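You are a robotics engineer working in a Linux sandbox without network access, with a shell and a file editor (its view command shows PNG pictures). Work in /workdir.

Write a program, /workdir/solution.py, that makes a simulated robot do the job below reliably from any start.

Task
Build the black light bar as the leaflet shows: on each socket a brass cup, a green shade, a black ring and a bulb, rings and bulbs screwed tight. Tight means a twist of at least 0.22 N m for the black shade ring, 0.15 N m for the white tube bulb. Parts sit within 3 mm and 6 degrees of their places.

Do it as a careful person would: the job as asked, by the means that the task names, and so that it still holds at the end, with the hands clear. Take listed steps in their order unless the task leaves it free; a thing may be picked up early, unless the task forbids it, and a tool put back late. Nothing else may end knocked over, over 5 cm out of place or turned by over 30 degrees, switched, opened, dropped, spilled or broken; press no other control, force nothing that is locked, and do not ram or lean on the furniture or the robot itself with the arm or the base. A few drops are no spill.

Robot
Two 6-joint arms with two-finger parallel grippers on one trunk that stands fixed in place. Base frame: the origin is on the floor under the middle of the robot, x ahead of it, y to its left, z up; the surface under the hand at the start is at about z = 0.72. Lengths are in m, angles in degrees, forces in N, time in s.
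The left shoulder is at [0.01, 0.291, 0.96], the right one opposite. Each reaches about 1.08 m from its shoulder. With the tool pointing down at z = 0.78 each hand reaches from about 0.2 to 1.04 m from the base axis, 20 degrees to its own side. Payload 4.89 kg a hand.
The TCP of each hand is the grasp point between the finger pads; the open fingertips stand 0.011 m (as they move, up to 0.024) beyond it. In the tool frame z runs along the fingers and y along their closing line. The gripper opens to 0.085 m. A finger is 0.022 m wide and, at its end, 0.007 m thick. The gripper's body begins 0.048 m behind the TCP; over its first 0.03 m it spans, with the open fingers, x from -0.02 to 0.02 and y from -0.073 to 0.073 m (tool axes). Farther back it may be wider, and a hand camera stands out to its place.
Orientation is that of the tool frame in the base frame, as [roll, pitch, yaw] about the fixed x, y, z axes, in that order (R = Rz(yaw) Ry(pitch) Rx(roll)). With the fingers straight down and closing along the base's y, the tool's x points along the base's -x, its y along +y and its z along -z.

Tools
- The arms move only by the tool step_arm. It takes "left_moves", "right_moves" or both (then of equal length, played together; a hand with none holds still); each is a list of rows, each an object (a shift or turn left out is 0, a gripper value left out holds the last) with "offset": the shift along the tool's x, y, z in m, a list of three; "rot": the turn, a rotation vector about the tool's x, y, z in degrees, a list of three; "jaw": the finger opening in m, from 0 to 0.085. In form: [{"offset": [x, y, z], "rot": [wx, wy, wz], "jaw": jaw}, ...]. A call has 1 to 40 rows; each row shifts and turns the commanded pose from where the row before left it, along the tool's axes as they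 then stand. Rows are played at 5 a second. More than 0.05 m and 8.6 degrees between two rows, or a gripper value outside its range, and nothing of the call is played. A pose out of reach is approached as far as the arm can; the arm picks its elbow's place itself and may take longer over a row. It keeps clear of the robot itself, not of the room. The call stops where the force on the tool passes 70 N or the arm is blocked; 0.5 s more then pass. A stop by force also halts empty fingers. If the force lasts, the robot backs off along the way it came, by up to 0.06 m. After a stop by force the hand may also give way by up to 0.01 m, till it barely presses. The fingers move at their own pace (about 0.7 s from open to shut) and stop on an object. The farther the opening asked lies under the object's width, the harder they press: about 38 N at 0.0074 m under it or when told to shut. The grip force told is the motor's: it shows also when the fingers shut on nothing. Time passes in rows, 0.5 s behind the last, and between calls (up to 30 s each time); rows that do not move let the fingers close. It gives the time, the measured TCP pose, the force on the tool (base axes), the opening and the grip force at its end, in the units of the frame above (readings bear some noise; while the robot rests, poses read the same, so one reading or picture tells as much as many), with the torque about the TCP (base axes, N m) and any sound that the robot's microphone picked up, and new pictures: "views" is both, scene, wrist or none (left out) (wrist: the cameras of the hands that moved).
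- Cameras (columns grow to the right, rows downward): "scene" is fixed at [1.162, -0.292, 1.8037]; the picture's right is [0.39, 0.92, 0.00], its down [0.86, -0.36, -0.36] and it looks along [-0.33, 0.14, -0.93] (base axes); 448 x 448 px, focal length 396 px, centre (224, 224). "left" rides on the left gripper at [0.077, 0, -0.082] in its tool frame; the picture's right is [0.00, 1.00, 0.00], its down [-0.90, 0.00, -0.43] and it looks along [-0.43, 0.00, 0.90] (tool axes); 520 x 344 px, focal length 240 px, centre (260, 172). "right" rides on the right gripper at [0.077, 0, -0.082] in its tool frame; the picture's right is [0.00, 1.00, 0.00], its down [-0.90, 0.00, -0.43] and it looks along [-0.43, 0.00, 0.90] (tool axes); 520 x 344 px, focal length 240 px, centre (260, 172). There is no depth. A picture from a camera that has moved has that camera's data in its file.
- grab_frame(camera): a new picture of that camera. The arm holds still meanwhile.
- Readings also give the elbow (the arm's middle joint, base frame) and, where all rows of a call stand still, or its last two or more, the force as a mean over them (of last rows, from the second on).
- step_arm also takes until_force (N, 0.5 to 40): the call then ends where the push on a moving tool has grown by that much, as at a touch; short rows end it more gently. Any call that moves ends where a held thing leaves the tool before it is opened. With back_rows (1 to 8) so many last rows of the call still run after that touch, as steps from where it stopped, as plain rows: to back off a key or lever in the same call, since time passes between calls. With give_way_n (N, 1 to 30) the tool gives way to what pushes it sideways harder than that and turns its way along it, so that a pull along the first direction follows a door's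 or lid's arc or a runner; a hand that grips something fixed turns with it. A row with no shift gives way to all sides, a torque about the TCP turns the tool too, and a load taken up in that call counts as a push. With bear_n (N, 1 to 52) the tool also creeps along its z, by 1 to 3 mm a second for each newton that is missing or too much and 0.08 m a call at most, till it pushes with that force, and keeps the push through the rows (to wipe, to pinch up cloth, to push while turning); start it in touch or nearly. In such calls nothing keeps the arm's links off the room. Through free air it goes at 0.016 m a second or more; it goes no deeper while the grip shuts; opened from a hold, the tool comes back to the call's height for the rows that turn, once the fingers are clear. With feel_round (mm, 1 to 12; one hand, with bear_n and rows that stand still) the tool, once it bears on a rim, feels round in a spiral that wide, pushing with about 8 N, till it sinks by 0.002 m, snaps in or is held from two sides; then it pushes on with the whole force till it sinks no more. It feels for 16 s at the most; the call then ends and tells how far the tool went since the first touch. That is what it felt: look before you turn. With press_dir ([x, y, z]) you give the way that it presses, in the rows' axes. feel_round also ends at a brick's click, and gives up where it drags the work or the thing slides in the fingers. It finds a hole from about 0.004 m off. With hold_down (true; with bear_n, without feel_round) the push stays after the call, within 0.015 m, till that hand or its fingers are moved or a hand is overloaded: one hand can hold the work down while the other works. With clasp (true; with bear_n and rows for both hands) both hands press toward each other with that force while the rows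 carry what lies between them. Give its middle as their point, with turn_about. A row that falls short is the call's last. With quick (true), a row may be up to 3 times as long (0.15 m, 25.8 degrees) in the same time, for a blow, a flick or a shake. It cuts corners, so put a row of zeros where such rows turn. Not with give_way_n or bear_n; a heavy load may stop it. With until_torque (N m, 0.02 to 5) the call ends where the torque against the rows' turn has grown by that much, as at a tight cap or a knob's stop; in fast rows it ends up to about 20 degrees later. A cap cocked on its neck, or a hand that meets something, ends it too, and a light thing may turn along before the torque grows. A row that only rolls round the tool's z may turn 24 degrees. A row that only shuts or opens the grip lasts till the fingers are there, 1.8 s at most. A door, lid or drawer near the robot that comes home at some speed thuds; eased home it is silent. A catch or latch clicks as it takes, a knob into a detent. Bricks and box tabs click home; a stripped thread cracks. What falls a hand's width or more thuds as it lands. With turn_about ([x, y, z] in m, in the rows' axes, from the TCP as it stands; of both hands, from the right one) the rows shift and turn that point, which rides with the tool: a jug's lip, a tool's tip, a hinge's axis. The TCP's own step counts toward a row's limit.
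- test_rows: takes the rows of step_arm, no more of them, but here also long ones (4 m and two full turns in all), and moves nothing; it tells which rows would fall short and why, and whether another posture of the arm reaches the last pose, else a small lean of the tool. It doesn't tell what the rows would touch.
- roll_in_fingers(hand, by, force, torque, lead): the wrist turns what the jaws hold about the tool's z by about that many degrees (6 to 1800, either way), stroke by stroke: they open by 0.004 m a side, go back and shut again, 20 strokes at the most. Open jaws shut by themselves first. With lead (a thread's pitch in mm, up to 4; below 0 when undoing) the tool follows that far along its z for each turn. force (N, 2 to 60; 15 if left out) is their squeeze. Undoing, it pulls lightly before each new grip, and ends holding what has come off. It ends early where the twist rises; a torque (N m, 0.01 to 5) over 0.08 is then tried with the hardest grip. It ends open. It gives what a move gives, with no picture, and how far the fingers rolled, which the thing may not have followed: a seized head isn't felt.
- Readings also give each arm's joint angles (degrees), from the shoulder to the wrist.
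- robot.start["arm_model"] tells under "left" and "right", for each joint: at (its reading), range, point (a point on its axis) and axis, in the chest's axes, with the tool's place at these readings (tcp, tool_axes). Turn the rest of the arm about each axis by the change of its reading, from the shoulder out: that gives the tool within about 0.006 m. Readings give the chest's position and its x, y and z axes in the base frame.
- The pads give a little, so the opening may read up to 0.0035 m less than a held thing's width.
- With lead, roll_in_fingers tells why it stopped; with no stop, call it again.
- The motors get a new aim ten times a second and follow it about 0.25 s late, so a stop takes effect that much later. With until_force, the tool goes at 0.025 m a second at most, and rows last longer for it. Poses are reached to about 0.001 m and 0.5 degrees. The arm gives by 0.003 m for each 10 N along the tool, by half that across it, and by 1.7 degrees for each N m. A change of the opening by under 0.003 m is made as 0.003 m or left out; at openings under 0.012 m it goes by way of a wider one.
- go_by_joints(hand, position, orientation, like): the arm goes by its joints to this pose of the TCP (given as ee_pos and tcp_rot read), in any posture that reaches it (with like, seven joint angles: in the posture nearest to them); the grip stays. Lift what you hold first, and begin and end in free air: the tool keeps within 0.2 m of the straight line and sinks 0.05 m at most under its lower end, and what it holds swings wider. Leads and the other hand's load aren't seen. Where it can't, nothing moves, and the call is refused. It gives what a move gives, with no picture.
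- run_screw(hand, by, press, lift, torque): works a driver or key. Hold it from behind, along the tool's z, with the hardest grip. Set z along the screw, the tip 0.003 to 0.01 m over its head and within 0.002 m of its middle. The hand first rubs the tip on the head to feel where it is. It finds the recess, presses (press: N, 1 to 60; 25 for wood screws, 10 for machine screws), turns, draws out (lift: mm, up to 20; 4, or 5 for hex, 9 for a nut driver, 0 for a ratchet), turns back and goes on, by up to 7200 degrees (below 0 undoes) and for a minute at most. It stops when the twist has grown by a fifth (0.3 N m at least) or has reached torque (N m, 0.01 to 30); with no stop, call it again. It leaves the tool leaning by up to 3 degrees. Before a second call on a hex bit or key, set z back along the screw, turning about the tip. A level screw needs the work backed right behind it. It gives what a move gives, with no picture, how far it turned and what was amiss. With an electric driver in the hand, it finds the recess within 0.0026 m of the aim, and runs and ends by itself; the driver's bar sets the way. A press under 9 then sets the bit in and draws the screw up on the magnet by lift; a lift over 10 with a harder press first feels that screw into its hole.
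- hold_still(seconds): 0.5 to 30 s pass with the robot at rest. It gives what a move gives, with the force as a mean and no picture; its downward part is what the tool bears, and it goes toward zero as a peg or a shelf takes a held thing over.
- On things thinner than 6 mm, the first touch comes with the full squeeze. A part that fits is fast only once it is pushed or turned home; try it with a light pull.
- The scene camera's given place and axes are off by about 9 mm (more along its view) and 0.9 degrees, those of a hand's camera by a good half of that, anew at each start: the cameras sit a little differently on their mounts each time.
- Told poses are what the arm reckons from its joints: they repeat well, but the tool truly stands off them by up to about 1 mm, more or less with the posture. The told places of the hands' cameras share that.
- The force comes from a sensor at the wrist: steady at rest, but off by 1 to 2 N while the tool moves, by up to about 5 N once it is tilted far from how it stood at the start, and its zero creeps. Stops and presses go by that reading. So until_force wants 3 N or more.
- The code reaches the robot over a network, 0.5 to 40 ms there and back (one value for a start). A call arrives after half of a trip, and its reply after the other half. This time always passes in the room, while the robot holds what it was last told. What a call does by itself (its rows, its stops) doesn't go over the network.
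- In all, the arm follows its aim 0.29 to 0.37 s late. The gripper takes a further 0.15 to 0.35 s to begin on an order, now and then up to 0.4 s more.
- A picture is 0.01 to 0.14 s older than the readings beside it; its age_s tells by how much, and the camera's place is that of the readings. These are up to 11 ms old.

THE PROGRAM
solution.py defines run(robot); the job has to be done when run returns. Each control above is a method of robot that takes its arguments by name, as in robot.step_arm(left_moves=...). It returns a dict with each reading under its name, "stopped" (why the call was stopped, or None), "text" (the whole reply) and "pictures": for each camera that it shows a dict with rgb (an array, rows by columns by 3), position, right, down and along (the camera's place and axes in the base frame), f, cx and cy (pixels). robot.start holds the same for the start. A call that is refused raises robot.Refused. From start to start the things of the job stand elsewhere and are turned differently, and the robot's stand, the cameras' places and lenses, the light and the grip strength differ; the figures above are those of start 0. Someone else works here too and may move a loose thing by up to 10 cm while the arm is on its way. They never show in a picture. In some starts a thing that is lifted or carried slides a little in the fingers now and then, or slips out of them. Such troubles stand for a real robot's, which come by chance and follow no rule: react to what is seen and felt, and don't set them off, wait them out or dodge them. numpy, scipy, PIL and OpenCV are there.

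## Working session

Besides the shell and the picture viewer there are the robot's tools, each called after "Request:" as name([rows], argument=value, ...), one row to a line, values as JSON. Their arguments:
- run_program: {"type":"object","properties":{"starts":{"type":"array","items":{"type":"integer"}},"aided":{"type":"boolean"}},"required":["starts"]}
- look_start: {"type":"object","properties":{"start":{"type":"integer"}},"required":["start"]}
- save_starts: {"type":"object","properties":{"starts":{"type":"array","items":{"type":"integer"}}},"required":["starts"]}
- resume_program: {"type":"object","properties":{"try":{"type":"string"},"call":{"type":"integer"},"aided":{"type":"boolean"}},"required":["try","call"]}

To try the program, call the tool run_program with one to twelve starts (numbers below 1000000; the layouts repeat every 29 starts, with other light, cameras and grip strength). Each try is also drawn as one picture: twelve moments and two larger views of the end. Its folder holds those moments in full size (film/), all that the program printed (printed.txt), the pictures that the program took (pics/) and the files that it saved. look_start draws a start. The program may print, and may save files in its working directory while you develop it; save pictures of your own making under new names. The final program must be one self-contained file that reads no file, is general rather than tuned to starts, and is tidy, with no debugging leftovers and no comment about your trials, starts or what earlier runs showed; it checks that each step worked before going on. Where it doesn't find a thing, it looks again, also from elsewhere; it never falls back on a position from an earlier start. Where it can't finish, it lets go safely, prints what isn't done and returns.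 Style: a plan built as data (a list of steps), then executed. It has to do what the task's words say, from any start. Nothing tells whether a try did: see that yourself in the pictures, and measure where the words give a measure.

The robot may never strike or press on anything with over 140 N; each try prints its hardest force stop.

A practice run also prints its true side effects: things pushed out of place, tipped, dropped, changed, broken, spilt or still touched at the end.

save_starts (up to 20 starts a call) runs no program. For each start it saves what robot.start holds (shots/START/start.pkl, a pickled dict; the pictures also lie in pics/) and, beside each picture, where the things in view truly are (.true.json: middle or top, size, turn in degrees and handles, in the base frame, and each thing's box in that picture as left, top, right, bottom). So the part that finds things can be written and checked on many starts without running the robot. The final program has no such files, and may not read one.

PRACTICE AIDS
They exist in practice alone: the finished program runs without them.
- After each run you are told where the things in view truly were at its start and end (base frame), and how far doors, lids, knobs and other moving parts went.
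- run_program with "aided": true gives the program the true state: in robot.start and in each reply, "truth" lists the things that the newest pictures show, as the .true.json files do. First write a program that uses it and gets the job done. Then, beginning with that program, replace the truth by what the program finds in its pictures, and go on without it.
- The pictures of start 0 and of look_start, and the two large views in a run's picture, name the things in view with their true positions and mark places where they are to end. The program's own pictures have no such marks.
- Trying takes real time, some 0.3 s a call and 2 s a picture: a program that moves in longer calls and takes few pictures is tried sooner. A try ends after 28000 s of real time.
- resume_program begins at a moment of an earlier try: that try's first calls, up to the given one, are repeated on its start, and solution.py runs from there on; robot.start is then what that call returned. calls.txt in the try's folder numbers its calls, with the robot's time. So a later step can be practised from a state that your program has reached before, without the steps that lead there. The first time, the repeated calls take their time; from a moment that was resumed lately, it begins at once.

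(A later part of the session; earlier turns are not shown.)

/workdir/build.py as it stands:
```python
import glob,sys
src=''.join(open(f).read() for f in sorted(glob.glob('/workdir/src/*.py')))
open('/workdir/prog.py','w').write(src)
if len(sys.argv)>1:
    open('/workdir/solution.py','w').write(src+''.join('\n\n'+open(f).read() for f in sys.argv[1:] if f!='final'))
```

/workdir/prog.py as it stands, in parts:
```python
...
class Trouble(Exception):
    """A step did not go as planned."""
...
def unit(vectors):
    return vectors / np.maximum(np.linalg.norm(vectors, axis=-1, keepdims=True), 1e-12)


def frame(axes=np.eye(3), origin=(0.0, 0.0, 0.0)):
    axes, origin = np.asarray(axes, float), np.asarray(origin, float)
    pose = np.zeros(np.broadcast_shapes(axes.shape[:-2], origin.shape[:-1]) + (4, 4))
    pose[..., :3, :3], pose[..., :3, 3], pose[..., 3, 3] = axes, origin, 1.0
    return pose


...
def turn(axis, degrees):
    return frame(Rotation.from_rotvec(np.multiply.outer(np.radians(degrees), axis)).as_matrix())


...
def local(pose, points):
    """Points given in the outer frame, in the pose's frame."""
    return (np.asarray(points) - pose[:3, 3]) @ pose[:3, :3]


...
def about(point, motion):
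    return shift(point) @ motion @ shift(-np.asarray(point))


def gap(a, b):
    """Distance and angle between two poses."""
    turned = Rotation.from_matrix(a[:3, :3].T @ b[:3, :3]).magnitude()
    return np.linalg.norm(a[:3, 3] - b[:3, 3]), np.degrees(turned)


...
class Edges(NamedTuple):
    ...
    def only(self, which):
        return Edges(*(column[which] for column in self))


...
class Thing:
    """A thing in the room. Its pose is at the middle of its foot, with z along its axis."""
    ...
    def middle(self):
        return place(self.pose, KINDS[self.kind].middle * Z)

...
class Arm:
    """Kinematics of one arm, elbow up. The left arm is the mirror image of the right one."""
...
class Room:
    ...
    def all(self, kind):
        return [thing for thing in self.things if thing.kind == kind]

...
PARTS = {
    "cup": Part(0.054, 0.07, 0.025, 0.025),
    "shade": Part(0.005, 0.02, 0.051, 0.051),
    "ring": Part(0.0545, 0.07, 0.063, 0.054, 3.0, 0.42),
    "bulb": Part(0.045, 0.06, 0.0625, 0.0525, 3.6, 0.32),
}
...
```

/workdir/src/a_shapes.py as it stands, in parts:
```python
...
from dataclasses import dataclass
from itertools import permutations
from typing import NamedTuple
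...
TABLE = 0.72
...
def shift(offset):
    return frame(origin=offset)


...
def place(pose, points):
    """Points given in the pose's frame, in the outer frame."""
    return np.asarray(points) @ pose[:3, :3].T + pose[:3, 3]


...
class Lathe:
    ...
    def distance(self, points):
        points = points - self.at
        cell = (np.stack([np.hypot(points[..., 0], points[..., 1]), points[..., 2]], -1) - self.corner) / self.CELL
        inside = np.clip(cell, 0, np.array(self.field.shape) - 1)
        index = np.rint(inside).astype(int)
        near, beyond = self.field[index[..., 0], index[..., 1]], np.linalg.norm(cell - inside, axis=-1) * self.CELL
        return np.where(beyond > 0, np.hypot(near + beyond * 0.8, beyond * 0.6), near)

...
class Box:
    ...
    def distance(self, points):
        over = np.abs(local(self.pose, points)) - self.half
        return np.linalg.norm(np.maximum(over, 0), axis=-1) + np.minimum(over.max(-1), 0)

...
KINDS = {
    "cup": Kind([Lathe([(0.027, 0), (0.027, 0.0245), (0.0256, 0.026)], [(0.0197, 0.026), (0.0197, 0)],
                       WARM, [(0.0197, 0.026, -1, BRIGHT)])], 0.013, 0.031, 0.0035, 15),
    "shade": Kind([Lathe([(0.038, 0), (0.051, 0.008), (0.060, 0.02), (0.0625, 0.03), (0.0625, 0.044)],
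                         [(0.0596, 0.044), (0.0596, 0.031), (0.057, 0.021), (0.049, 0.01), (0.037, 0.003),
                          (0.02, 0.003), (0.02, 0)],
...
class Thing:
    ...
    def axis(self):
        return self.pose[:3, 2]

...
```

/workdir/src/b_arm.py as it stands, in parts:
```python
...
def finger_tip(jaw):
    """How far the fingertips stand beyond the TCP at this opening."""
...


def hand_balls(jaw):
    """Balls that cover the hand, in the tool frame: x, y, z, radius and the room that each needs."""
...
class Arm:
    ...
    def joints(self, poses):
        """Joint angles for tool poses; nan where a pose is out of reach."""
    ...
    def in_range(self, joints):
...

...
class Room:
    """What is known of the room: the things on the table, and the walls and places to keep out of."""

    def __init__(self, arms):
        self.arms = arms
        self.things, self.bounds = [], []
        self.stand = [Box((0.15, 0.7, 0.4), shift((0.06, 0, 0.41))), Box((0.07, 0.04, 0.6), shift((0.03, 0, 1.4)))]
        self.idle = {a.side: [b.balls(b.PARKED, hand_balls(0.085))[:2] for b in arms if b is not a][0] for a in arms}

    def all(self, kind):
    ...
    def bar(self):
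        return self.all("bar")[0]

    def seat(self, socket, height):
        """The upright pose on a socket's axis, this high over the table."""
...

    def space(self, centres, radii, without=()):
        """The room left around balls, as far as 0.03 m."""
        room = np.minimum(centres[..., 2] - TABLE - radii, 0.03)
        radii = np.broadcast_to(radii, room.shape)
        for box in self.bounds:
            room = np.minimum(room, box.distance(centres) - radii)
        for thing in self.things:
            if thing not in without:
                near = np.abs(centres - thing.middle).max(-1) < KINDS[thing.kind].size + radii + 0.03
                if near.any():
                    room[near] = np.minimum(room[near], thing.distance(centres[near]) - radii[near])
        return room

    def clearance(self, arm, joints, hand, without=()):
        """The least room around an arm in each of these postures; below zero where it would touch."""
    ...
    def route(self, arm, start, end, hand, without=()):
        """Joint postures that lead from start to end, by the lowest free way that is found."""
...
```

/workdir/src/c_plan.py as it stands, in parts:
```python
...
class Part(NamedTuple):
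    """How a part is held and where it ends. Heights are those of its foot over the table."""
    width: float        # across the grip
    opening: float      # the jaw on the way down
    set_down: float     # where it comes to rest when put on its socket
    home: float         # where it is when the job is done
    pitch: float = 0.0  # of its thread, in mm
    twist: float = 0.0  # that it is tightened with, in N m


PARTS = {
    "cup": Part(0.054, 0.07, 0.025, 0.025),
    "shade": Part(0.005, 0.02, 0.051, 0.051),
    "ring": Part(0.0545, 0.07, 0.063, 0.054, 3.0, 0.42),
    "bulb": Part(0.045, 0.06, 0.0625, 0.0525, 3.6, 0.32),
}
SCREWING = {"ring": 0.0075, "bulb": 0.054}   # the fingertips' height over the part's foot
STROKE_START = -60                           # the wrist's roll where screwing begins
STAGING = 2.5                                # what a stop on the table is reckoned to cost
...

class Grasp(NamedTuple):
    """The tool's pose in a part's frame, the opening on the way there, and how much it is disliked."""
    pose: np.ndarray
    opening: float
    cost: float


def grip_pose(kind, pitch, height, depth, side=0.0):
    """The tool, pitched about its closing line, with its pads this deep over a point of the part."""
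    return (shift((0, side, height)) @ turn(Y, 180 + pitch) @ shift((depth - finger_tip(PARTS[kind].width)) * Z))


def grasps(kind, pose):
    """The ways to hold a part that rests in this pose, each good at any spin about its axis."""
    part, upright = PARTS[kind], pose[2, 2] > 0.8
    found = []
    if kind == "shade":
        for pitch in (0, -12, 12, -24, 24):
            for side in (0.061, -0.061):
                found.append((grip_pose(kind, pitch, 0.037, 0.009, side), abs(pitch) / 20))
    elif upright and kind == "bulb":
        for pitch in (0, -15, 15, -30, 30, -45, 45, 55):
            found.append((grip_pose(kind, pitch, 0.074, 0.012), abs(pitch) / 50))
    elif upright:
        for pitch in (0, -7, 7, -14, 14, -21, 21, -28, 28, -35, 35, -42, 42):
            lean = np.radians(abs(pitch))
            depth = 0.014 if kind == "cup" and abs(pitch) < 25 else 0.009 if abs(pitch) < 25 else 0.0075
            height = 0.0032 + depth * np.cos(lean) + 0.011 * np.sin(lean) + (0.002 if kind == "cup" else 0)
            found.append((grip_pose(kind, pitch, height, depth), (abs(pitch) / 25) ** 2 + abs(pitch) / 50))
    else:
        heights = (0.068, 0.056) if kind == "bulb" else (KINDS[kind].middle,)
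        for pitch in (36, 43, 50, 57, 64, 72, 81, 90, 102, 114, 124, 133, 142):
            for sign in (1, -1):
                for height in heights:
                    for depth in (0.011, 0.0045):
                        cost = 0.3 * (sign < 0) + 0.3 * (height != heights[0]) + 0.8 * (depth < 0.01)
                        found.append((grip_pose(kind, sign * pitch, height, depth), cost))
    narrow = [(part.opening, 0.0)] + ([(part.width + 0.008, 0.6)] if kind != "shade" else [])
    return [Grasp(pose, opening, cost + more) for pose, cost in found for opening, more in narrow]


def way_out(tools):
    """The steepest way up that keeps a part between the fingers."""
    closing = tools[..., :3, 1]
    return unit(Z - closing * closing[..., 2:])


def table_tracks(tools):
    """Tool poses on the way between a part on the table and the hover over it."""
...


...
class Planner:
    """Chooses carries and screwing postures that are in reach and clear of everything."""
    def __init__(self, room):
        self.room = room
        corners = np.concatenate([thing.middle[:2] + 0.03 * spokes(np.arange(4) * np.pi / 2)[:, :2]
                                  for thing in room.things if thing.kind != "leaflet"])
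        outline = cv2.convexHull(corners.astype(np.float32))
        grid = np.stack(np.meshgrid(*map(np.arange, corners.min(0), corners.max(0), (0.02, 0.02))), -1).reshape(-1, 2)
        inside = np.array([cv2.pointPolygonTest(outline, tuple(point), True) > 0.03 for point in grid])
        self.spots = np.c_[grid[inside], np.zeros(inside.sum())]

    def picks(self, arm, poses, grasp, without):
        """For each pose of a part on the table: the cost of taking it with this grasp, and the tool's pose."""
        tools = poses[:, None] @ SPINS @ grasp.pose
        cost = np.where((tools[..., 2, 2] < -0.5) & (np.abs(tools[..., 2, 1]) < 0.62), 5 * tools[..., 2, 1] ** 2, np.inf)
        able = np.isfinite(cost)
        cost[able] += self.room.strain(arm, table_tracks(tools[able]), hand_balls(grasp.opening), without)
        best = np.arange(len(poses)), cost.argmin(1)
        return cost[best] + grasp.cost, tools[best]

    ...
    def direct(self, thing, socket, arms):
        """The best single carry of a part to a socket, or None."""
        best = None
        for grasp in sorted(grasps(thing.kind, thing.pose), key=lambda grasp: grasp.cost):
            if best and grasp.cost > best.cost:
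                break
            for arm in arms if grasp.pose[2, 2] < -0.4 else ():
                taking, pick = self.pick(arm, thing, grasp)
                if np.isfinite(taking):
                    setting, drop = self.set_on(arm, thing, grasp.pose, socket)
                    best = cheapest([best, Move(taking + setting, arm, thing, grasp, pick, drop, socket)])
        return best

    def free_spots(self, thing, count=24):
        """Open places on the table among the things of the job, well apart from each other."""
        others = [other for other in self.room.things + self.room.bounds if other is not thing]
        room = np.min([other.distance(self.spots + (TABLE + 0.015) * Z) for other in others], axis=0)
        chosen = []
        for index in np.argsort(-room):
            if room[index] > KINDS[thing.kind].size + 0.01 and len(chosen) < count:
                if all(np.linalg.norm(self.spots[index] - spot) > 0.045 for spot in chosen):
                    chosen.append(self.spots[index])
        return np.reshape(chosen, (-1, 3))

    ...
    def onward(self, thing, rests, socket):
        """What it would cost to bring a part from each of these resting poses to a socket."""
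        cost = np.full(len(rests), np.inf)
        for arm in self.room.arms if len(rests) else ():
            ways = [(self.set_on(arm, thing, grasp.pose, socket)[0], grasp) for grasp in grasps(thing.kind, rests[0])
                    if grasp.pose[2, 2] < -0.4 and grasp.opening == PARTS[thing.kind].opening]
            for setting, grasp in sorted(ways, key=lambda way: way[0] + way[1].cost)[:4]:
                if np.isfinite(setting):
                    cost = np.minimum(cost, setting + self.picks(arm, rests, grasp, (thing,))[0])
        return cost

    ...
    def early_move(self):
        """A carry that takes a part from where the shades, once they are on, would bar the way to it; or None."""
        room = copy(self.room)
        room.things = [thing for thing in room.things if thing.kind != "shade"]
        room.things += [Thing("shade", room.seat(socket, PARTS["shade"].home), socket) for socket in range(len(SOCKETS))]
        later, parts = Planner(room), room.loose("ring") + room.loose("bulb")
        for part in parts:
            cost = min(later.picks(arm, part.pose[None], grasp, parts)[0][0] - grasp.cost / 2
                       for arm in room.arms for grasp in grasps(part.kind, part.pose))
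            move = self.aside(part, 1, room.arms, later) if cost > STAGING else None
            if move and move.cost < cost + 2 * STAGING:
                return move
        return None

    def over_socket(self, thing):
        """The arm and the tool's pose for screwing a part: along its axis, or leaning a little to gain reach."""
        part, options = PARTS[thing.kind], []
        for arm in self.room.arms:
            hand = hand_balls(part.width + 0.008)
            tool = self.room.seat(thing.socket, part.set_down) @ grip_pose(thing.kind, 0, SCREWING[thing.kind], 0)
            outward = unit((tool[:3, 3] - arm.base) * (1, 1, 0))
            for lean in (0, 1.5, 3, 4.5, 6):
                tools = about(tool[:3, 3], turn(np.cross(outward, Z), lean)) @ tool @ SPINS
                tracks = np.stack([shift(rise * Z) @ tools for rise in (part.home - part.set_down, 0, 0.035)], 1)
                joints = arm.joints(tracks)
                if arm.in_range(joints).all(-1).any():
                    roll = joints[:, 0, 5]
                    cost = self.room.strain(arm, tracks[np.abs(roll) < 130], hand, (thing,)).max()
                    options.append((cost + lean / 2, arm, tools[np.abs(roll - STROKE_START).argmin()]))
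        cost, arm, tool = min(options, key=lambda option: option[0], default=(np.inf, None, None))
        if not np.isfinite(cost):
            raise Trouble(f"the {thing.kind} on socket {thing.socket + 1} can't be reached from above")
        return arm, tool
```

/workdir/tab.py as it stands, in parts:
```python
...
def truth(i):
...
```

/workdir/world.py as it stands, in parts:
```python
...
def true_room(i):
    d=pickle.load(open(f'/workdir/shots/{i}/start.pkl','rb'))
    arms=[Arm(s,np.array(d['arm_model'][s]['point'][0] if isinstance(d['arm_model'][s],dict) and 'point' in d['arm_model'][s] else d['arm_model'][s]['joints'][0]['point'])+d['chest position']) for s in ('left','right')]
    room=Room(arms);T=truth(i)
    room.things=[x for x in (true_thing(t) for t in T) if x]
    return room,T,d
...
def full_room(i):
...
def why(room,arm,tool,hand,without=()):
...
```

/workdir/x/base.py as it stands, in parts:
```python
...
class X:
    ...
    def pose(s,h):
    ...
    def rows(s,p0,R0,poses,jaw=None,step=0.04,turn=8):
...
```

```bash
cd /workdir && cat > t1.py <<'EOF'
from world import *
for i in (7,10):
    room=full_room(i);P=Planner(room)
    for kind in ('cup',):
        for s,t in enumerate(room.all(kind)): t.socket=s;t.pose=room.seat(s,PARTS[kind].home)
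    for t in room.all('bulb'):
        if t.middle[0]<.95: continue
        print(i,t.middle,t.axis)
        res=[]
        for arm in room.arms:
            for pitch in range(-150,151,5):
              if abs(pitch)<25: continue
              for h in (.05,.068,.083):
               for depth in (.002,.0045):
                tools=t.pose@turn(Z,np.arange(0,360,3.))@grip_pose('bulb',pitch,h,depth)
                tools=tools[(tools[:,2,2]<-.3)&(abs(tools[:,2,1])<.7)]
                q=arm.joints(tools);ok=arm.in_range(q)
                if ok.any():
                    c=room.clearance(arm,q[ok],hand_balls(.053),(t,));k=c.argmax()
                    res.append((c[k],arm,pitch,h,depth,tools[ok][k]))
        res.sort(key=lambda r:-r[0])
        for arm in room.arms:
          for c,a,pitch,h,depth,tool in [r for r in res if r[1] is arm][:8]:
            print('  ',a.side,pitch,h,depth,'roll',round(np.degrees(np.arcsin(tool[2,1]))),why(room,a,tool,hand_balls(.053),(t,)),np.round(a.joints(table_tracks(tool[None])[0])[:,2]))
        if i==10:
            later=P
            print(P.free_spots(t)[:,:2].T)
EOF
python3 t1.py | sed 's/np.float64//g' | cut -c1-300
```

```text
7 [ 1.003 -0.029  0.742] [ 0.4993  0.8648 -0.0523]
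   left -85 0.083 0.002 roll -36 [ 12.  87.  17. 136.  72.  77.] bar:14:-1.6 cup:12:-1.6 table:2:-1.3 [17. 26. 35. 45.]
   left 85 0.083 0.002 roll 36 [  12.   87.   17.  136.   72. -103.] bar:27:-1.6 cup:25:-1.6 table:19:-1.3 [17. 26. 35. 45.]
   left 80 0.083 0.002 roll 36 [  11.   89.   12.  132.   67. -105.] table:19:-1.9 bar:24:2.7 cup:25:3.1 [12. 24. 33. 43.]
   left -80 0.083 0.002 roll -36 [ 11.  89.  12. 132.  67.  75.] table:2:-1.9 bar:11:2.7 cup:12:3.1 [12. 24. 33. 43.]
   left -90 0.083 0.002 roll -33 [ 14.  89.  11. 131.  79.  78.] bar:14:-2.7 cup:12:-1.1 table:2:0.7 [11. 22. 31. 41.]
   left 90 0.083 0.002 roll 33 [  14.   89.   11.  131.   79. -102.] bar:27:-2.7 cup:25:-1.1 table:19:0.7 [11. 22. 31. 41.]
   left -90 0.083 0.0045 roll -33 [ 14.  90.   8. 129.  79.  78.] bar:14:-2.9 cup:12:-1.5 table:2:-1.4 [ 8. 21. 30. 40.]
   left 90 0.083 0.0045 roll 33 [  14.   90.    8.  129.   79. -102.] bar:27:-2.9 cup:25:-1.5 table:19:-1.4 [ 8. 21. 30. 40.]
   right 125 0.05 0.002 roll 15 [ 11.  78.  33. 143.  75. 130.] leaflet:-15:-0.1 bar:23:0.3 table:15:7.3 [33. 35. 38. 40.]
   right 130 0.05 0.002 roll 15 [ 10.  78.  37. 149.  70. 130.] bar:23:-1.5 leaflet:-14:2.4 table:15:6.6 [37. 39. 41. 44.]
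   right 130 0.05 0.0045 roll 15 [ 10.  78.  36. 149.  70. 130.] bar:23:-2.7 leaflet:-14:-1.2 table:15:4.7 [36. 38. 41. 43.]
   right 120 0.05 0.002 roll 21 [ 13.  78.  33. 144.  83. 129.] bar:23:-3.0 leaflet:-15:-0.1 table:15:5.1 [33. 36. 39. 42.]
   right 125 0.05 0.0045 roll 18 [ 12.  78.  35. 147.  77. 129.] bar:23:-3.3 leaflet:-15:-0.2 table:15:3.8 [35. 37. 40. 43.]
   right 135 0.05 0.002 roll 15 [  9.  78.  39. 155.  66. 131.] bar:28:-3.4 leaflet:-14:-0.5 table:15:6.0 [39. 41. 44. 47.]
   right 120 0.05 0.0045 roll 21 [ 13.  79.  33. 144.  83. 129.] bar:23:-4.1 leaflet:-15:-3.9 table:15:3.0 [33. 35. 38. 42.]
   right 135 0.05 0.0045 roll 15 [  9.  79.  38. 155.  66. 131.] bar:23:-4.3 leaflet:-14:-4.1 table:15:4.2 [38. 41. 43. 46.]
10 [1.007 0.033 0.742] [-0.1562  0.9863 -0.0523]
   left 60 0.068 0.002 roll 9 [  6.  87.  10. 116.  61. -72.] bar:23:5.3 table:19:9.2 cup:24:13.9 [10. 15. 18. 22.]
   left -60 0.068 0.002 roll -9 [  6.  87.  10. 116.  61. 108.] bar:10:5.3 table:2:9.2 cup:11:13.9 [10. 15. 18. 22.]
   left -50 0.05 0.002 roll -9 [  5.  90.  10. 121.  51. 109.] bar:10:4.9 table:2:8.8 cup:11:11.8 [10. 15. 19. 24.]
   left 65 0.083 0.002 roll 9 [  7.  86.  11. 114.  66. -72.] bar:23:4.8 table:19:9.2 cup:24:17.8 [11. 15. 18. 21.]
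   left -65 0.083 0.002 roll -9 [  7.  86.  11. 114.  66. 108.] bar:10:4.8 table:2:9.2 cup:11:17.8 [11. 15. 18. 21.]
   left -60 0.05 0.002 roll -12 [  8.  87.  11. 121.  62. 109.] bar:12:4.7 table:2:8.7 cup:11:9.2 [11. 16. 21. 25.]
   left 60 0.05 0.002 roll 12 [  8.  87.  11. 121.  62. -71.] bar:25:4.7 table:19:8.7 cup:24:9.2 [11. 16. 21. 25.]
   left -50 0.068 0.002 roll -6 [  4.  90.   9. 117.  50. 108.] bar:10:4.6 table:2:9.4 cup:11:17.6 [ 9. 14. 17. 20.]
   right -135 0.05 0.002 roll -42 [  8.  95.   9. 144.  47. -94.] leaflet:-14:-36.0 bar:12:-13.0 table:6:-5.5 [ 9. 24. 35. 47.]
   right 135 0.05 0.002 roll 42 [  8.  95.   9. 144.  47.  86.] leaflet:-14:-36.0 bar:25:-13.0 table:15:-5.5 [ 9. 24. 35. 47.]
   right 105 0.05 0.002 roll 42 [ 16.  83.  28. 154.  82.  93.] leaflet:-15:-38.1 bar:24:-13.7 cup:25:-4.9 [28. 36. 43. 53.]
   right -105 0.05 0.002 roll -42 [ 16.  83.  28. 154.  82. -87.] leaflet:-15:-38.1 bar:11:-13.7 cup:12:-4.9 [28. 36. 43. 53.]
   right 95 0.083 0.002 roll 42 [ 21.  90.  14. 145.  95.  97.] leaflet:-15:-39.4 bar:25:-26.6 cup:25:-20.5 [14. 26. 35. 46.]
   right -95 0.083 0.002 roll -42 [ 21.  90.  14. 145.  95. -83.] leaflet:-15:-39.4 bar:12:-26.6 cup:12:-20.5 [14. 26. 35. 46.]
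   right -110 0.05 0.002 roll -42 [ 15.  83.  29. 155.  76. -88.] leaflet:-15:-39.6 bar:11:-14.5 table:6:-2.9 [29. 36. 44. 53.]
   right 110 0.05 0.002 roll 42 [ 15.  83.  29. 155.  76.  92.] leaflet:-15:-39.6 bar:24:-14.5 table:15:-2.9 [29. 36. 44. 53.]
[[ 0.752  0.812  0.712  0.812  0.872  0.932  0.672  0.752  0.672  0.612  0.972  0.852  0.872]
 [-0.492 -0.492 -0.452 -0.432 -0.512 -0.532 -0.412 -0.412 -0.492 -0.392 -0.492 -0.392 -0.452]]
```

```bash
cd /workdir && python3 - <<'EOF'
s=open('src/c_plan.py').read()
i=s.index('class Grasp(NamedTuple)');j=s.index('def way_out')
s=s[:i]+'''class Grasp(NamedTuple):
    """The tool's pose in a part's frame, the width that it holds, its opening on the way, and its cost."""
    pose: np.ndarray
    width: float
    opening: float
    cost: float

    @property
    def sets(self):
        """Whether a part that is held so can be set on a socket."""
        return self.pose[2, 2] < -0.4 and self.width != BULB_BASE


def grip_pose(width, pitch, height, depth, side=0.0):
    """The tool, pitched about its closing line, with its fingertips this far past a point of the part."""
    return shift((0, side, height)) @ turn(Y, 180 + pitch) @ shift((depth - finger_tip(width)) * Z)


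def grasps(kind, pose):
    """The ways to hold a part that rests in this pose, best first, each good at any spin about its axis."""
    part, upright, found = PARTS[kind], pose[2, 2] > 0.8, []

    def add(cost, *grip, width=part.width):
        held = grip_pose(width, *grip)
        found.append(Grasp(held, width, width + 0.0155, cost))
        if kind != "shade":
            found.append(Grasp(held, width, width + 0.008, cost + 0.6))

    if kind == "shade":
        for pitch, side in product((0, -12, 12, -24, 24), (0.061, -0.061)):
            add(abs(pitch) / 20, pitch, 0.037, 0.009, side)
    elif upright and kind == "bulb":
        for pitch in (0, -15, 15, -30, 30, -45, 45, 55):
            add(abs(pitch) / 50, pitch, 0.074, 0.012)
    elif upright:
        for pitch in range(-42, 43, 7):
            lean, depth = np.radians(abs(pitch)), 0.0075 if abs(pitch) > 25 else 0.014 if kind == "cup" else 0.009
            tips = 0.0052 if kind == "cup" else 0.0032
            add((pitch / 25) ** 2 + abs(pitch) / 50, pitch, tips + depth * np.cos(lean) + 0.011 * np.sin(lean), depth)
    else:
        pitches = (36, 43, 50, 57, 64, 72, 81, 90, 102, 114, 124, 133, 142)
        for pitch, sign, depth in product(pitches, (1, -1), (0.011, 0.0045)):
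            cost = 0.3 * (sign < 0) + 0.8 * (depth < 0.01)
            if kind == "bulb":
                add(cost, sign * pitch, 0.068, depth)
                add(cost + 0.3, sign * pitch, 0.056, depth)
                add(cost + 2.0, sign * pitch, 0.013, depth, width=BULB_BASE)
            else:
                add(cost, sign * pitch, KINDS[kind].middle, depth)
    return sorted(found, key=lambda grasp: grasp.cost)


'''+s[j:]
s=s.replace('''    opening: float      # the jaw on the way down
''','').replace('Part(0.054, 0.07,','Part(0.054,').replace('Part(0.005, 0.02,','Part(0.005,').replace('Part(0.0545, 0.07,','Part(0.0545,').replace('Part(0.045, 0.06,','Part(0.045,')
s=s.replace('''STROKE_START =''','''BULB_BASE = 0.026                            # the width of a bulb's screw base
STROKE_START =''')
s=s.replace("sorted(grasps(thing.kind, thing.pose), key=lambda grasp: grasp.cost)","grasps(thing.kind, thing.pose)").replace("arms if grasp.pose[2, 2] < -0.4 else ()","arms if grasp.sets else ()")
s=s.replace("if grasp.pose[2, 2] < -0.4 and grasp.opening == PARTS[thing.kind].opening]","if grasp.sets and grasp.cost < 0.7]")
s=s.replace("grip_pose(thing.kind, 0, SCREWING","grip_pose(part.width, 0, SCREWING")
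i=s.index("        corners = np.concatenate([thing.middle");j=s.index("    def picks(")
s=s[:i]+"\n"+s[j:]
s=s.replace("other.distance(self.spots + (TABLE + 0.015) * Z)","other.distance(spots + (TABLE + 0.015) * Z)").replace("self.spots[index]","spots[index]")
s=s.replace('''        others = [other for other in self.room.things + self.room.bounds if other is not thing]
''','''        spots, others = self.room.spots, [other for other in self.room.things + self.room.bounds if other is not thing]
''').replace("count=24","count=40").replace("> 0.045 for spot","> 0.055 for spot").replace("Open places on the table among the things of the job, well","Open places on the table, well")
s=s.replace('''            cost = min(later.picks(arm, part.pose[None], grasp, parts)[0][0] - grasp.cost / 2
                       for arm in room.arms for grasp in grasps(part.kind, part.pose))
''','''            cost = np.inf
            for grasp, arm in product(grasps(part.kind, part.pose), room.arms):
                if cost > STAGING:
                    cost = min(cost, later.picks(arm, part.pose[None], grasp, parts)[0][0] - grasp.cost / 2)
''')
open('src/c_plan.py','w').write(s)
s=open('src/a_shapes.py').read()
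s=s.replace("import permutations","import permutations, product")
open('src/a_shapes.py','w').write(s)
s=open('src/b_arm.py').read()
s=s.replace("self.things, self.bounds = [], []","self.things, self.bounds, self.spots = [], [], np.zeros((0, 3))")
s=s.replace("the things on the table, and the walls and places to keep out of.","the things on the table, the places to keep out of, and spots of bare table.")
open('src/b_arm.py','w').write(s)
s=open('world.py').read()
s=s.replace("    return room\ndef why","""    g=np.stack(np.meshgrid(np.arange(-.43,.48,.02),np.arange(-.12,.46,.02),[0]),-1).reshape(-1,3)
    room.spots=place(bar.pose,g)*(1,1,0)
    return room
def why""")
open('world.py','w').write(s)
EOF
python3 build.py; export OMP_NUM_THREADS=1; (python3 tplan.py $(seq 0 14) > v/p1.txt 2>&1 &  python3 tplan.py $(seq 15 28) > v/p2.txt 2>&1; wait); cat v/p1.txt v/p2.txt | sed -E 's/s[RL]0.0\/0 //g'
```

```text
0 18s cR0.2/0 cR0.7/14 cR2.0/28 EARLYbR5.6 rR0.7/0[r0] rR1.1/7[r0] rR1.6/14[l3] bR0.3/57[r0] bL0.5/30[r0] bL1.3/31[l5]
1 19s cR0.4/7 cR0.4/7 cR0.2/0 EARLYbR3.8 rR0.7/0[r0] rR1.2/7[r0] rR2.4/0[r0] bR0.0/0[r0] bL0.3/36[r0] bL0.3/36[r0]
2 16s cR0.6/7 cR0.4/7 cR1.3/21 rR0.7/0[r0] rR1.0/7[r0] rR0.7/0[l0] bL0.7/29[r0] bL1.8/30[r0] bL0.4/29[l0]
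3 19s cR0.7/7 cR0.2/0 cR0.4/7 rR0.8/0[r0] rR1.7/14[r0] rR1.3/14[l0] bL1.3/31[r0] bR0.5/15[r0] bL3.3/31* bL0.3/43[l0]
4 19s cR0.2/0 cR0.2/0 cR0.4/7 rR2.1/21[r0] rR1.0/7[r0] rR2.6/21[r0] bL1.1/29[r0] bL0.8/31[r0] bL3.6/40* bR0.3/43[r0]
5 24s cR0.2/0 cR1.3/14 cR1.1/14 rR0.8/0[r0] rR1.3/7[r0] rR2.1/21[l0] bL0.7/30[r0] bL0.3/36[r0] bR3.0/21* bL0.3/43[l0]
6 26s cL0.2/0 cL0.3/0 cL0.8/7 rL0.7/0[r0] rL1.0/7[r0] rL2.2/21[l0] bR0.3/43[r0] bR0.2/29[r0] bR3.1/31* bR0.1/29[l0]
7 18s cR0.2/0 cR0.8/14 cR3.1/28 EARLYbR7.9 rR0.9/0[r0] rR2.2/21[r0] rR2.2/21[l3] bR0.6/30[r0] bL0.4/29[r0] bL2.0/29[l5]
8 19s cR0.2/0 cR0.4/7 cR1.7/21 EARLYrR4.5 rR1.0/7[r0] rR1.0/7[r0] rR2.0/14[l3] bL1.5/36[r0] bL0.4/29[r0] bL3.3/9* bL0.3/36[l5]
9 18s cR0.4/7 cR0.2/0 cR0.7/14 rR1.0/7[r0] rR0.7/0[r0] rR2.8/21[l0] bL0.9/30[r0] bL2.2/37[r0] bL1.6/31[l0]
10 26s cR0.2/0 cR2.0/28 cR1.3/21 EARLYrR6.9 EARLYbL6.9 rR0.8/0[r0] rR1.0/7[r0] rR1.6/14[l3] bL1.3/29[r0] bL0.3/43[r0] bL3.3/9* bL0.3/36[l5]
11 16s cL0.2/0 cL0.3/0 cL1.3/21 rL1.4/7[r0] rL0.7/0[r0] rL1.0/0[l0] bR0.0/0[r0] bR0.6/30[r0] bR0.6/31[l0]
12 24s cL0.4/7 cL0.5/7 cL1.3/21 rL1.1/7[r0] rL0.7/0[r0] rL0.9/0[l0] bL2.1/31[r0] bL0.1/30[r0] bR3.1/40* bR0.0/29[l0]
13 12s cR0.7/14 cR0.8/14 cR0.4/7 rR0.9/0[r0] rR1.0/7[r0] rR0.8/0[r0] bR0.4/36[r0] bL0.6/29[r0] bL1.4/29[r0]
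14 12s cR0.2/0 cR0.2/0 cR1.4/21 rR0.7/0[r0] rR2.1/7[r0] rR1.4/14[l0] bL0.3/36[r0] bL0.6/31[r0] bL0.3/43[l0]
15 15s cR0.2/0 cR0.2/0 cR0.4/7 rR0.9/0[r0] rR2.1/21[r0] rR2.7/21[l0] bL0.3/36[r0] bL1.3/31[r0] bL0.6/31[l0]
16 20s cR0.2/0 cR0.7/7 cR2.0/28 rR0.9/0[r0] rR0.8/0[r0] rR2.2/21[l0] bL0.3/43[r0] bL0.5/30[r0] bR4.4/11* bL0.3/36[l0]
17 11s cR0.2/0 cR0.4/7 cR0.8/14 rR0.7/0[r0] rR1.1/7[r0] rR1.5/14[l0] bL0.7/43[r0] bL2.0/31[r0] bL0.1/0[l0]
18 14s cR0.2/0 cR0.2/0 cR1.8/21 rR1.8/14[r0] rR2.0/7[r0] rR1.3/14[r0] bL2.6/30[r0] bL1.7/29[r0] bR0.4/30[r0]
19 15s cL0.2/0 cL0.2/0 cL0.3/0 rL1.3/14[r0] rL1.2/0[r0] rL1.6/14[l0] bL0.1/30[r0] bR0.7/30[r0] bL0.5/29[l0]
20 14s cR0.2/0 cR0.4/7 cR1.2/14 rR1.4/14[r0] rR1.3/14[r0] rR2.1/21[l3] bL1.6/31[r0] bL0.8/30[r0] bL0.4/29[l5]
21 25s cR0.2/0 cR0.2/0 cR0.2/0 rR1.3/14[r0] rR0.9/0[r0] rR1.3/14[l0] bL1.0/38[r0] bL2.0/31[r0] bL5.3/7* bR0.4/36[l0]
22 21s cR0.4/7 cR0.6/7 cR1.0/14 EARLYbR5.4 rR0.7/0[r0] rR1.0/0[r0] rR4.0/28[r0] bR0.3/36[r0] bL2.1/31[r0] bL0.4/29[r3]
23 12s cR0.2/0 cR0.2/0 cR1.3/21 rR0.7/0[r0] rR3.2/28[r0] rR1.4/0[l0] bL1.0/31[r0] bL0.3/29[r0] bL0.0/0[l0]
24 15s cR0.2/0 cR0.3/0 cR1.9/21 rR1.0/7[r0] rR0.8/0[r0] rR2.2/21[l0] bL0.4/36[r0] bL0.3/29[r0] bL0.3/43[l0]
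25 25s cR0.2/0 cR0.2/0 cR0.4/7 EARLYbR4.7 rR1.1/7[r0] rR1.1/7[r0] rR1.5/14[r0] bR0.3/36[r0] bL1.1/31[r0] bL3.8/11* bL0.5/29[r0]
26 14s cR0.2/0 cR1.2/14 cR0.2/0 rR1.0/7[r0] rR1.3/14[r0] rR2.1/14[r0] bR2.2/37[r0] bL0.4/29[r0] bL1.9/30[r0]
27 17s cL0.6/7 cL0.2/0 cL0.3/0 rL0.9/0[r0] rL1.2/7[r0] rL1.9/14[l0] bR0.4/43[r0] bR0.8/29[r0] bL2.6/30[l0]
28 32s cR0.4/7 cR0.9/14 cR0.4/7 rR0.7/0[r0] rR0.8/0[r0] rR1.0/7[r0] bL3.3/31* bR0.3/50[r0] bL0.7/29[r0] bR5.7/9* bL0.3/43[r0]
```

```bash
cd /workdir
cat > src/d_vision.py <<'EOF'


# -------------------------------------------------------------------------- vision

@dataclass(eq=False)
class Mount:
    """How a camera truly sits, in the frame in which it is told to sit."""
    pose: np.ndarray

    @property
    def middle(self):
        return np.zeros(3)


class Match(NamedTuple):
    """Edge points of a thing, in its own frame, and the lines in a picture on which they were seen."""
    view: "View"
    thing: Thing
    points: np.ndarray
    pixels: np.ndarray
    normals: np.ndarray
    weights: np.ndarray

    def misses(self):
        return ((self.view.pixels(place(self.thing.pose, self.points)) - self.pixels) * self.normals).sum(1)


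class View:
    """A picture, the camera that took it, and balls round the parts of the robot that may be in the way."""

    def __init__(self, picture, mount, shields):
        self.told = frame(np.stack([picture[name] for name in ("right", "down", "along")], 1), picture["position"])
        self.mount, self.shields = mount, shields
        self.focal, self.centre = picture["f"], np.array([picture["cx"], picture["cy"]]) - 0.5
        self.rgb = cv2.GaussianBlur(np.asarray(picture["rgb"], np.float32), (0, 0), 0.6)

    @property
    def pose(self):
        return self.told @ self.mount.pose

    @property
    def eye(self):
        return self.pose[:3, 3]

    def pixels(self, points):
        seen = local(self.pose, points)
        return seen[..., :2] / np.maximum(seen[..., 2:], 1e-3) * self.focal + self.centre

    def scale(self, point):
        """Pixels to the metre at a point."""
        return self.focal / max(local(self.pose, point)[2], 0.03)

    def sample(self, image, pixels):
        return cv2.remap(image, pixels.astype(np.float32), None, cv2.INTER_LINEAR, borderMode=cv2.BORDER_REPLICATE)

    def frames(self, pixels):
        return ((pixels > 2) & (pixels < np.array(self.rgb.shape[1::-1]) - 3)).all(-1)

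    def shows(self, points, things, margin=-0.0004):
        """Which points are in the picture and hidden neither by the robot nor by one of the things."""
        free = self.frames(self.pixels(points))
        away = np.linalg.norm(points - self.eye, axis=1)
        rays = (points - self.eye) / away[:, None]
        for centres, radii, solid in [(*self.shields, None)] + [(t.middle[None], KINDS[t.kind].size, t) for t in things]:
            along = rays @ (centres - self.eye).T
            beside = ((centres - self.eye) ** 2).sum(1) - along ** 2
            if solid is None:
                free &= ~((beside < radii ** 2) & (along > 0) & (along < away[:, None])).any(1)
                continue
            crossing = np.flatnonzero(free & (beside[:, 0] < (radii + margin) ** 2) & (along[:, 0] - radii < away))
            depths = np.minimum(along[crossing] + np.linspace(-radii, radii, 90), away[crossing, None] - 0.002)
            free[crossing] = solid.distance(self.eye + depths[..., None] * rays[crossing, None]).min(1) > margin
        return free

    def edges(self, thing, things):
        edges = thing.edges(self.eye)
        return edges.only(self.shows(edges.points, {thing, *things}))

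    def match(self, thing, things, reach):
        """Seek each visible edge point of a thing this many pixels to either side of where it should be."""
        points, runs, outs, cues = self.edges(thing, things)
        if not len(points):
            return Match(self, thing, points, np.zeros((0, 2)), np.zeros((0, 2)), np.zeros(0))
        pixels = self.pixels(points)
        normals = unit(self.pixels(points + 1e-4 * runs) - pixels)[:, ::-1] * (1, -1)
        normals *= np.sign(((self.pixels(points + 1e-4 * outs) - pixels) * normals).sum(1))[:, None]
        offsets = np.arange(-reach - 1.5, reach + 1.6, 0.5)
        across = pixels[:, None] + offsets[:, None] * normals[:, None]
        profile = sum(self.sample(self.rgb, across + side * normals[:, None, ::-1] * (1, -1)) for side in (-1, 0, 1)) / 3
        step = (profile[:, :-4] - profile[:, 4:]) / (profile.mean((1, 2), keepdims=True) + 12)
        step = np.where(cues.any(1)[:, None], np.einsum("nmc,nc->nm", step, cues), np.abs(step).mean(2))
        before, here, after, offsets = step[:, :-2], step[:, 1:-1], step[:, 2:], offsets[3:-3]
        peaks = np.where((here >= before) & (here > after), here, 0)
        best = np.arange(len(points)), (np.tanh(peaks / 0.4) * np.exp(-(offsets / reach) ** 2 / 2)).argmax(1)
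        fine = (before - after)[best] / np.minimum(4 * (before + after - 2 * here)[best], -1e-6)
        found = pixels + (offsets[best[1]] + np.clip(fine, -0.25, 0.25))[:, None] * normals
        weights = np.clip((peaks[best] - 0.03) / 0.12, 0, 1)
        return Match(self, thing, local(thing.pose, points), found, normals, weights)

    def agreement(self, thing, things):
        """The share of a thing's visible edges that the picture bears out; 0 where too little shows."""
        match = self.match(thing, things, 2)
        if len(match.points) < max(16, 0.15 * len(thing.edges(self.eye).points)):
            return 0.0
        slack = max(0.8, 0.0009 * self.scale(thing.middle))
        return float(np.mean(np.minimum(2 * match.weights, 1) * np.exp(-(match.misses() / slack) ** 2 / 2)))

    def search(self, kind, rests, spots, count):
        """The poses, each a resting pose shifted to one of the spots, at which a thing's edges stand out most."""
        sort = KINDS[kind]
        spots = spots[self.frames(self.pixels(spots + place(rests[0], sort.middle * Z)))]
        if not len(spots):
            return []
        span = np.linalg.norm(self.eye - (spots.mean(0) + TABLE * Z))
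        logs = np.log(cv2.GaussianBlur(self.rgb, (0, 0), max(0.3, 0.3 * sort.grid * self.focal / span)) + 12)
        tiles = np.unique(np.floor((spots - spots.min(0)) / (0.2 * span)), axis=0, return_inverse=True)[1].ravel()
        scores = np.zeros((len(spots), len(rests)))
        for tile, (index, rest) in product(range(tiles.max() + 1), enumerate(rests)):
            group = spots[tiles == tile]
            thing = Thing(kind, shift(group.mean(0)) @ rest)
            edges = thing.edges(self.eye)
            edges = edges.only(np.linspace(0, len(edges.points) - 1, 48).astype(int))
            inner, outer = (self.pixels(edges.points + side * sort.grid * edges.outs + (group - group.mean(0))[:, None])
                            for side in (-0.8, 0.8))
            step = self.sample(logs, inner) - self.sample(logs, outer)
            step = np.where(edges.cues.any(1), np.einsum("snc,nc->sn", step, edges.cues), np.abs(step.sum(2)) / 5)
            scores[tiles == tile, index] = (np.tanh(step / 0.2) * self.frames(outer)).mean(1)
        poses, best = [], scores.max(1)
        while len(poses) < count and best.max() > 0.1:
            spot = best.argmax()
            poses.append(shift(spots[spot]) @ rests[scores[spot].argmax()])
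            best[np.linalg.norm(spots - spots[spot], axis=1) < 0.5 * sort.size] = 0
        return poses


class Freedom(NamedTuple):
    """How far something may be off: along and about three axes, in metres and degrees."""
    shifts: tuple
    turns: tuple
    axes: np.ndarray = np.eye(3)


ON_TABLE = Freedom((0.02, 0.02, 0.0001), (0.03, 0.03, 15))
ON_SOCKET = Freedom((0.002, 0.002, 0.01), (4, 4, 0.1))
ANYHOW = Freedom((0.01, 0.01, 0.01), (15, 15, 15))
HAND_CAMERA = Freedom((0.006, 0.006, 0.006), (0.6, 0.6, 0.6))
SCENE_CAMERA = Freedom((0.01, 0.01, 0.02), (1.0, 1.0, 1.0))


class Fit:
    """Moves things and camera mounts, within their freedom, until they agree with the edges in pictures."""

    def __init__(self, freedoms):
        self.freedoms = freedoms
        self.slots = {body: slice(6 * index, 6 * index + 6) for index, body in enumerate(freedoms)}
        self.starts = {body: (body.pose, body.middle) for body in freedoms}
        self.spread = np.concatenate([np.r_[f.shifts, np.radians(f.turns)] for f in freedoms.values()])
        self.state = np.zeros(len(self.spread))

    def slopes(self, match):
        """How the misses of a match change with the state."""
        view, thing = match.view, match.thing
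        points = place(thing.pose, match.points)
        seen = local(view.pose, points)
        pull = np.c_[match.normals, -(match.normals * seen[:, :2]).sum(1) / seen[:, 2]] * view.focal / seen[:, 2:]
        slopes = np.zeros((len(points), len(self.state)))
        for body, arms, pulls in ((view.mount, seen, -pull), (thing, points - thing.middle, pull @ view.pose[:3, :3].T)):
            if body in self.slots:
                axes = self.freedoms[body].axes
                slopes[:, self.slots[body]] = np.c_[pulls @ axes, np.cross(arms, pulls) @ axes]
        return slopes * self.spread

    def solve(self, matches, slack):
        """Settle on these matches; one that misses by much more than slack pixels counts for little."""
        for _ in range(4):
            stiffness, load = np.eye(len(self.state)), -self.state
            for match in matches:
                misses, slopes = match.misses(), self.slopes(match)
                weighted = slopes.T * match.weights / (1 + (misses / slack) ** 2)
                stiffness, load = stiffness + weighted @ slopes, load - weighted @ misses
            self.state = self.state + np.linalg.solve(stiffness, load)
            for body, (pose, middle) in self.starts.items():
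                offset, spin = (self.state * self.spread)[self.slots[body]].reshape(2, 3) @ self.freedoms[body].axes.T
                body.pose = shift(offset) @ about(middle, frame(Rotation.from_rotvec(spin).as_matrix())) @ pose

    def run(self, pairs, things, reach):
        """Match and solve in turn on pairs of a view and a thing, from this reach in metres down to a pixel or two."""
        for share in (1.0, 0.6, 0.3, 0.15, 0.0):
            reaches = [max(2.0, np.ceil(share * reach * view.scale(thing.middle))) for view, thing in pairs]
            matches = [view.match(thing, things, pixels) for (view, thing), pixels in zip(pairs, reaches)]
            self.solve(matches, max(reaches) / 4)


def patch(centre, half, step):
    """A square grid of spots on the floor plan."""
    axes = [np.arange(middle - reach, middle + reach + 1e-9, step) for middle, reach in zip(centre[:2], np.broadcast_to(half, 2))]
    return np.stack(np.meshgrid(*axes, [0.0]), -1).reshape(-1, 3)


def yawed(kind, rest):
    return turn(Z, np.arange(0.0, 360, KINDS[kind].turn_step)) @ rest


def overlaps(thing, others):
    if thing.kind not in PARTS:
        return any(other.distance(thing.middle) < 0.01 for other in others)
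    centres, radii = thing.balls()
    return any((other.distance(centres) - 0.3 * radii).min() < 0 or
               np.linalg.norm(other.middle - thing.middle) < 0.02 for other in others)


def candidates(view, kind, rests, spots, known, count):
    """Things of a kind that a view may show on these spots, each with its agreement, the likeliest first."""
    found = []
    for pose in view.search(kind, rests, spots, count):
        thing = Thing(kind, pose)
        Fit({thing: ON_TABLE}).run([(view, thing)], known, 1.5 * KINDS[kind].grid)
        if not overlaps(thing, known):
            found.append((view.agreement(thing, known), thing))
    return sorted(found, key=lambda pair: -pair[0])
EOF
cat > src/e_hand.py <<'EOF'


# --------------------------------------------------------------------------- motion

class Rig:
    """The robot's controls and its latest readings."""

    def __init__(self, robot):
        self.robot, self.readings = robot, dict(robot.start)

    def call(self, control, **arguments):
        try:
            reply = getattr(self.robot, control)(**arguments)
        except self.robot.Refused as refusal:
            raise Trouble(f"{control} was refused: {refusal}") from None
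        self.readings.update(reply)
        return reply


def eased(length, stride):
    """Shares of a way at which to put rows so that the hand gathers and loses speed gently."""
    times = np.linspace(0, 1, int(1.5 * length / stride + 2.5 * min(length / stride, 1)) + 2)[1:]
    return times ** 2 * (3 - 2 * times)


def between(start, end, shares):
    spin = Rotation.from_matrix(start[:3, :3].T @ end[:3, :3]).as_rotvec()
    axes = start[:3, :3] @ Rotation.from_rotvec(np.outer(shares, spin)).as_matrix()
    return frame(axes, start[:3, 3] + np.outer(shares, end[:3, 3] - start[:3, 3]))


class Hand:
    """One arm and its gripper: where they are, what they hold, and their moves."""

    STILL = {"offset": [0.0, 0.0, 0.0]}
    TURN_AS_LENGTH = 0.0055   # a degree of turn counts as this much way when rows are spaced

    def __init__(self, rig, room, arm):
        self.rig, self.room, self.arm, self.side = rig, room, arm, arm.side
        self.mount = Mount(np.eye(4))
        self.held = self.hold = self.grasp = None

    def reading(self, name):
        return np.array(self.rig.readings[f"{self.side}_{name}"], float)

    @property
    def pose(self):
        return frame(Rotation.from_euler("xyz", self.reading("tcp_rot"), degrees=True).as_matrix(), self.reading("ee_pos"))

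    @property
    def joints(self):
        return self.arm.joints(self.pose)

    @property
    def opening(self):
        return min(float(self.reading("opening")), 0.085)

    def balls(self):
        """Balls round the hand and what it holds, in the tool frame."""
        balls = hand_balls(self.opening)
        if self.held:
            centres, radii = Thing(self.held.kind, np.linalg.inv(self.hold)).balls()
            balls = np.r_[balls, np.c_[centres, radii, np.zeros_like(radii)]]
        return balls

    def play(self, rows, **options):
        """Play rows; returns the last reply, whose stop, if any, is the caller's to judge."""
        for first in range(0, len(rows), 40):
            reply = self.rig.call("step_arm", **{f"{self.side}_moves": rows[first:first + 40]}, **options)
            if reply["stopped"]:
                break
        if self.held:
            self.held.pose = self.pose @ np.linalg.inv(self.hold)
            if "left the tool" in (reply["stopped"] or "") or abs(self.opening - self.grasp.width) > GRIP_SLACK:
                lost, self.held = self.held, None
                raise Trouble(f"the {lost.kind} slipped out of the {self.side} hand")
        return reply

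    def follow(self, poses, **options):
        steps = np.linalg.inv(np.r_[self.pose[None], poses[:-1]]) @ poses
        spins = Rotation.from_matrix(steps[:, :3, :3]).as_rotvec(degrees=True)
        reply = self.play([{"offset": step[:3, 3].tolist(), "rot": spin.tolist()} for step, spin in zip(steps, spins)], **options)
        if reply["stopped"] and not options:
            raise Trouble(f"the {self.side} arm stopped: {reply['stopped']}")
        return reply

    def line(self, goal, stride=0.015):
        """Go straight to a pose through free air."""
        length, turned = gap(self.pose, goal)
        self.follow(between(self.pose, goal, eased(length + turned * self.TURN_AS_LENGTH, stride)))

    def feel(self, goal, force):
        """Go slowly and straight toward a pose; returns whether something was touched on the way."""
        count = int(gap(self.pose, goal)[0] / 0.003) + 1
        return bool(self.follow(between(self.pose, goal, np.arange(1, count + 1) / count), until_force=force)["stopped"])

    def sweep(self, way):
        """Go through joint postures, coming to rest at each."""
        for start, end in zip(way, way[1:]):
            shares = np.linspace(0, 1, 25)
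            tools = self.arm.tool(start + shares[:, None] * (end - start))
            gone = np.r_[0, np.cumsum([max(length, turned * self.TURN_AS_LENGTH) for length, turned in map(gap, tools, tools[1:])])]
            if gone[-1] > 1e-4:
                shares = np.interp(eased(gone[-1], 0.028 if self.held else 0.04) * gone[-1], gone, shares)
                self.follow(self.arm.tool(start + shares[:, None] * (end - start)))

    def travel(self, goal):
        """Go to a pose by a way that is clear of everything."""
        self.sweep(self.room.route(self.arm, self.joints, self.arm.joints(goal), self.balls(), (self.held,)))
        length, turned = gap(self.pose, goal)
        if length > 0.01 or turned > 3:
            raise Trouble(f"the {self.side} arm fell short by {length * 1000:.0f} mm and {turned:.0f} degrees")

    def park(self):
        if np.abs(self.joints - Arm.PARKED).max() > 2:
            self.travel(self.arm.tool(Arm.PARKED))

    def set_jaw(self, opening):
        if abs(opening - self.opening) > 0.001:
            self.play([{"jaw": float(np.clip(opening, 0, 0.085))}] + [self.STILL] * 4)

    def grip(self, thing, grasp):
        """Shut the fingers firmly on a part and make sure that it is between them."""
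        self.set_jaw(grasp.width - 0.014)
        if abs(self.opening - grasp.width) > GRIP_SLACK:
            found = self.opening
            self.set_jaw(grasp.opening)
            raise Trouble(f"the fingers found {found * 1000:.0f} mm where the {thing.kind} should be")
        off_centre = local(self.pose, place(thing.pose, grasp.pose[:3, 3]))[1]
        thing.pose = shift(-off_centre * self.pose[:3, 1]) @ thing.pose
        self.held, self.hold, self.grasp = thing, np.linalg.inv(thing.pose) @ self.pose, grasp

    def release(self, opening):
        self.held = None
        self.set_jaw(opening)

    def look(self):
        picture = self.play([self.STILL] * 2, views="wrist")["pictures"][self.side]
        balls = hand_balls(self.opening)
        balls = balls[balls[:, 0] < 0.04]
        return View(picture, self.mount, (place(self.pose, balls[:, :3]), balls[:, 3] + 0.0015))
EOF
python3 - <<'EOF'
s=open('/workdir/src/c_plan.py').read()
s=s.replace('''STROKE_START =''','''GRIP_SLACK = 0.0038                          # how far the opening may differ from the width of what it holds
STROKE_START =''')
open('/workdir/src/c_plan.py','w').write(s)
EOF
python3 build.py; python3 -c "import prog"; cat runs/004_start12/pics/000_right.json; ls runs/013_start12; head -c 1500 runs/013_start12/calls.txt
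```

```text
{"position": [0.4735, -0.1037, 1.1028], "right": [-0.0026, 1.0, 0.004], "down": [0.9025, 0.0005, 0.4309], "along": [0.4309, 0.0047, -0.9025], "f": 240.2, "cx": 260.0, "cy": 172.0, "age_s": 0.035}calls.txt
film
film.png
pics
printed.txt
solution.py
1 3.0 s step_arm
2 5.1 s step_arm
3 6.3 s step_arm
4 8.2 s step_arm
5 9.0 s step_arm
6 10.5 s step_arm
7 12.0 s step_arm
8 13.0 s step_arm
9 15.1 s step_arm
10 16.9 s step_arm
11 18.1 s step_arm
12 19.4 s step_arm
13 21.7 s step_arm
14 22.5 s step_arm
15 25.0 s step_arm
16 26.2 s step_arm
17 27.3 s step_arm
18 29.4 s step_arm
19 31.3 s step_arm
20 32.8 s step_arm
21 35.0 s step_arm
22 36.0 s hold_still
23 36.9 s step_arm
24 37.8 s step_arm
25 39.8 s step_arm
26 40.9 s step_arm
27 41.7 s step_arm
28 42.6 s step_arm
29 44.6 s step_arm
30 45.7 s step_arm
31 46.5 s step_arm
32 47.4 s step_arm
33 48.9 s step_arm
34 53.1 s step_arm
35 54.2 s step_arm
36 55.0 s step_arm
37 55.9 s step_arm
38 58.0 s step_arm
39 59.0 s step_arm
40 59.9 s step_arm
41 60.7 s step_arm
42 62.8 s step_arm
43 63.8 s step_arm
44 64.7 s step_arm
45 65.5 s step_arm
46 67.1 s step_arm
47 70.9 s step_arm
48 72.0 s step_arm
49 72.8 s step_arm
50 73.7 s step_arm
51 75.1 s step_arm
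52 81.1 s step_arm
53 82.1 s step_arm
54 83.0 s step_arm
55 83.8 s step_arm
56 85.2 s step_arm
57 91.1 s step_arm
58 92.2 s step_arm
59 92.2 s grab_frame
```

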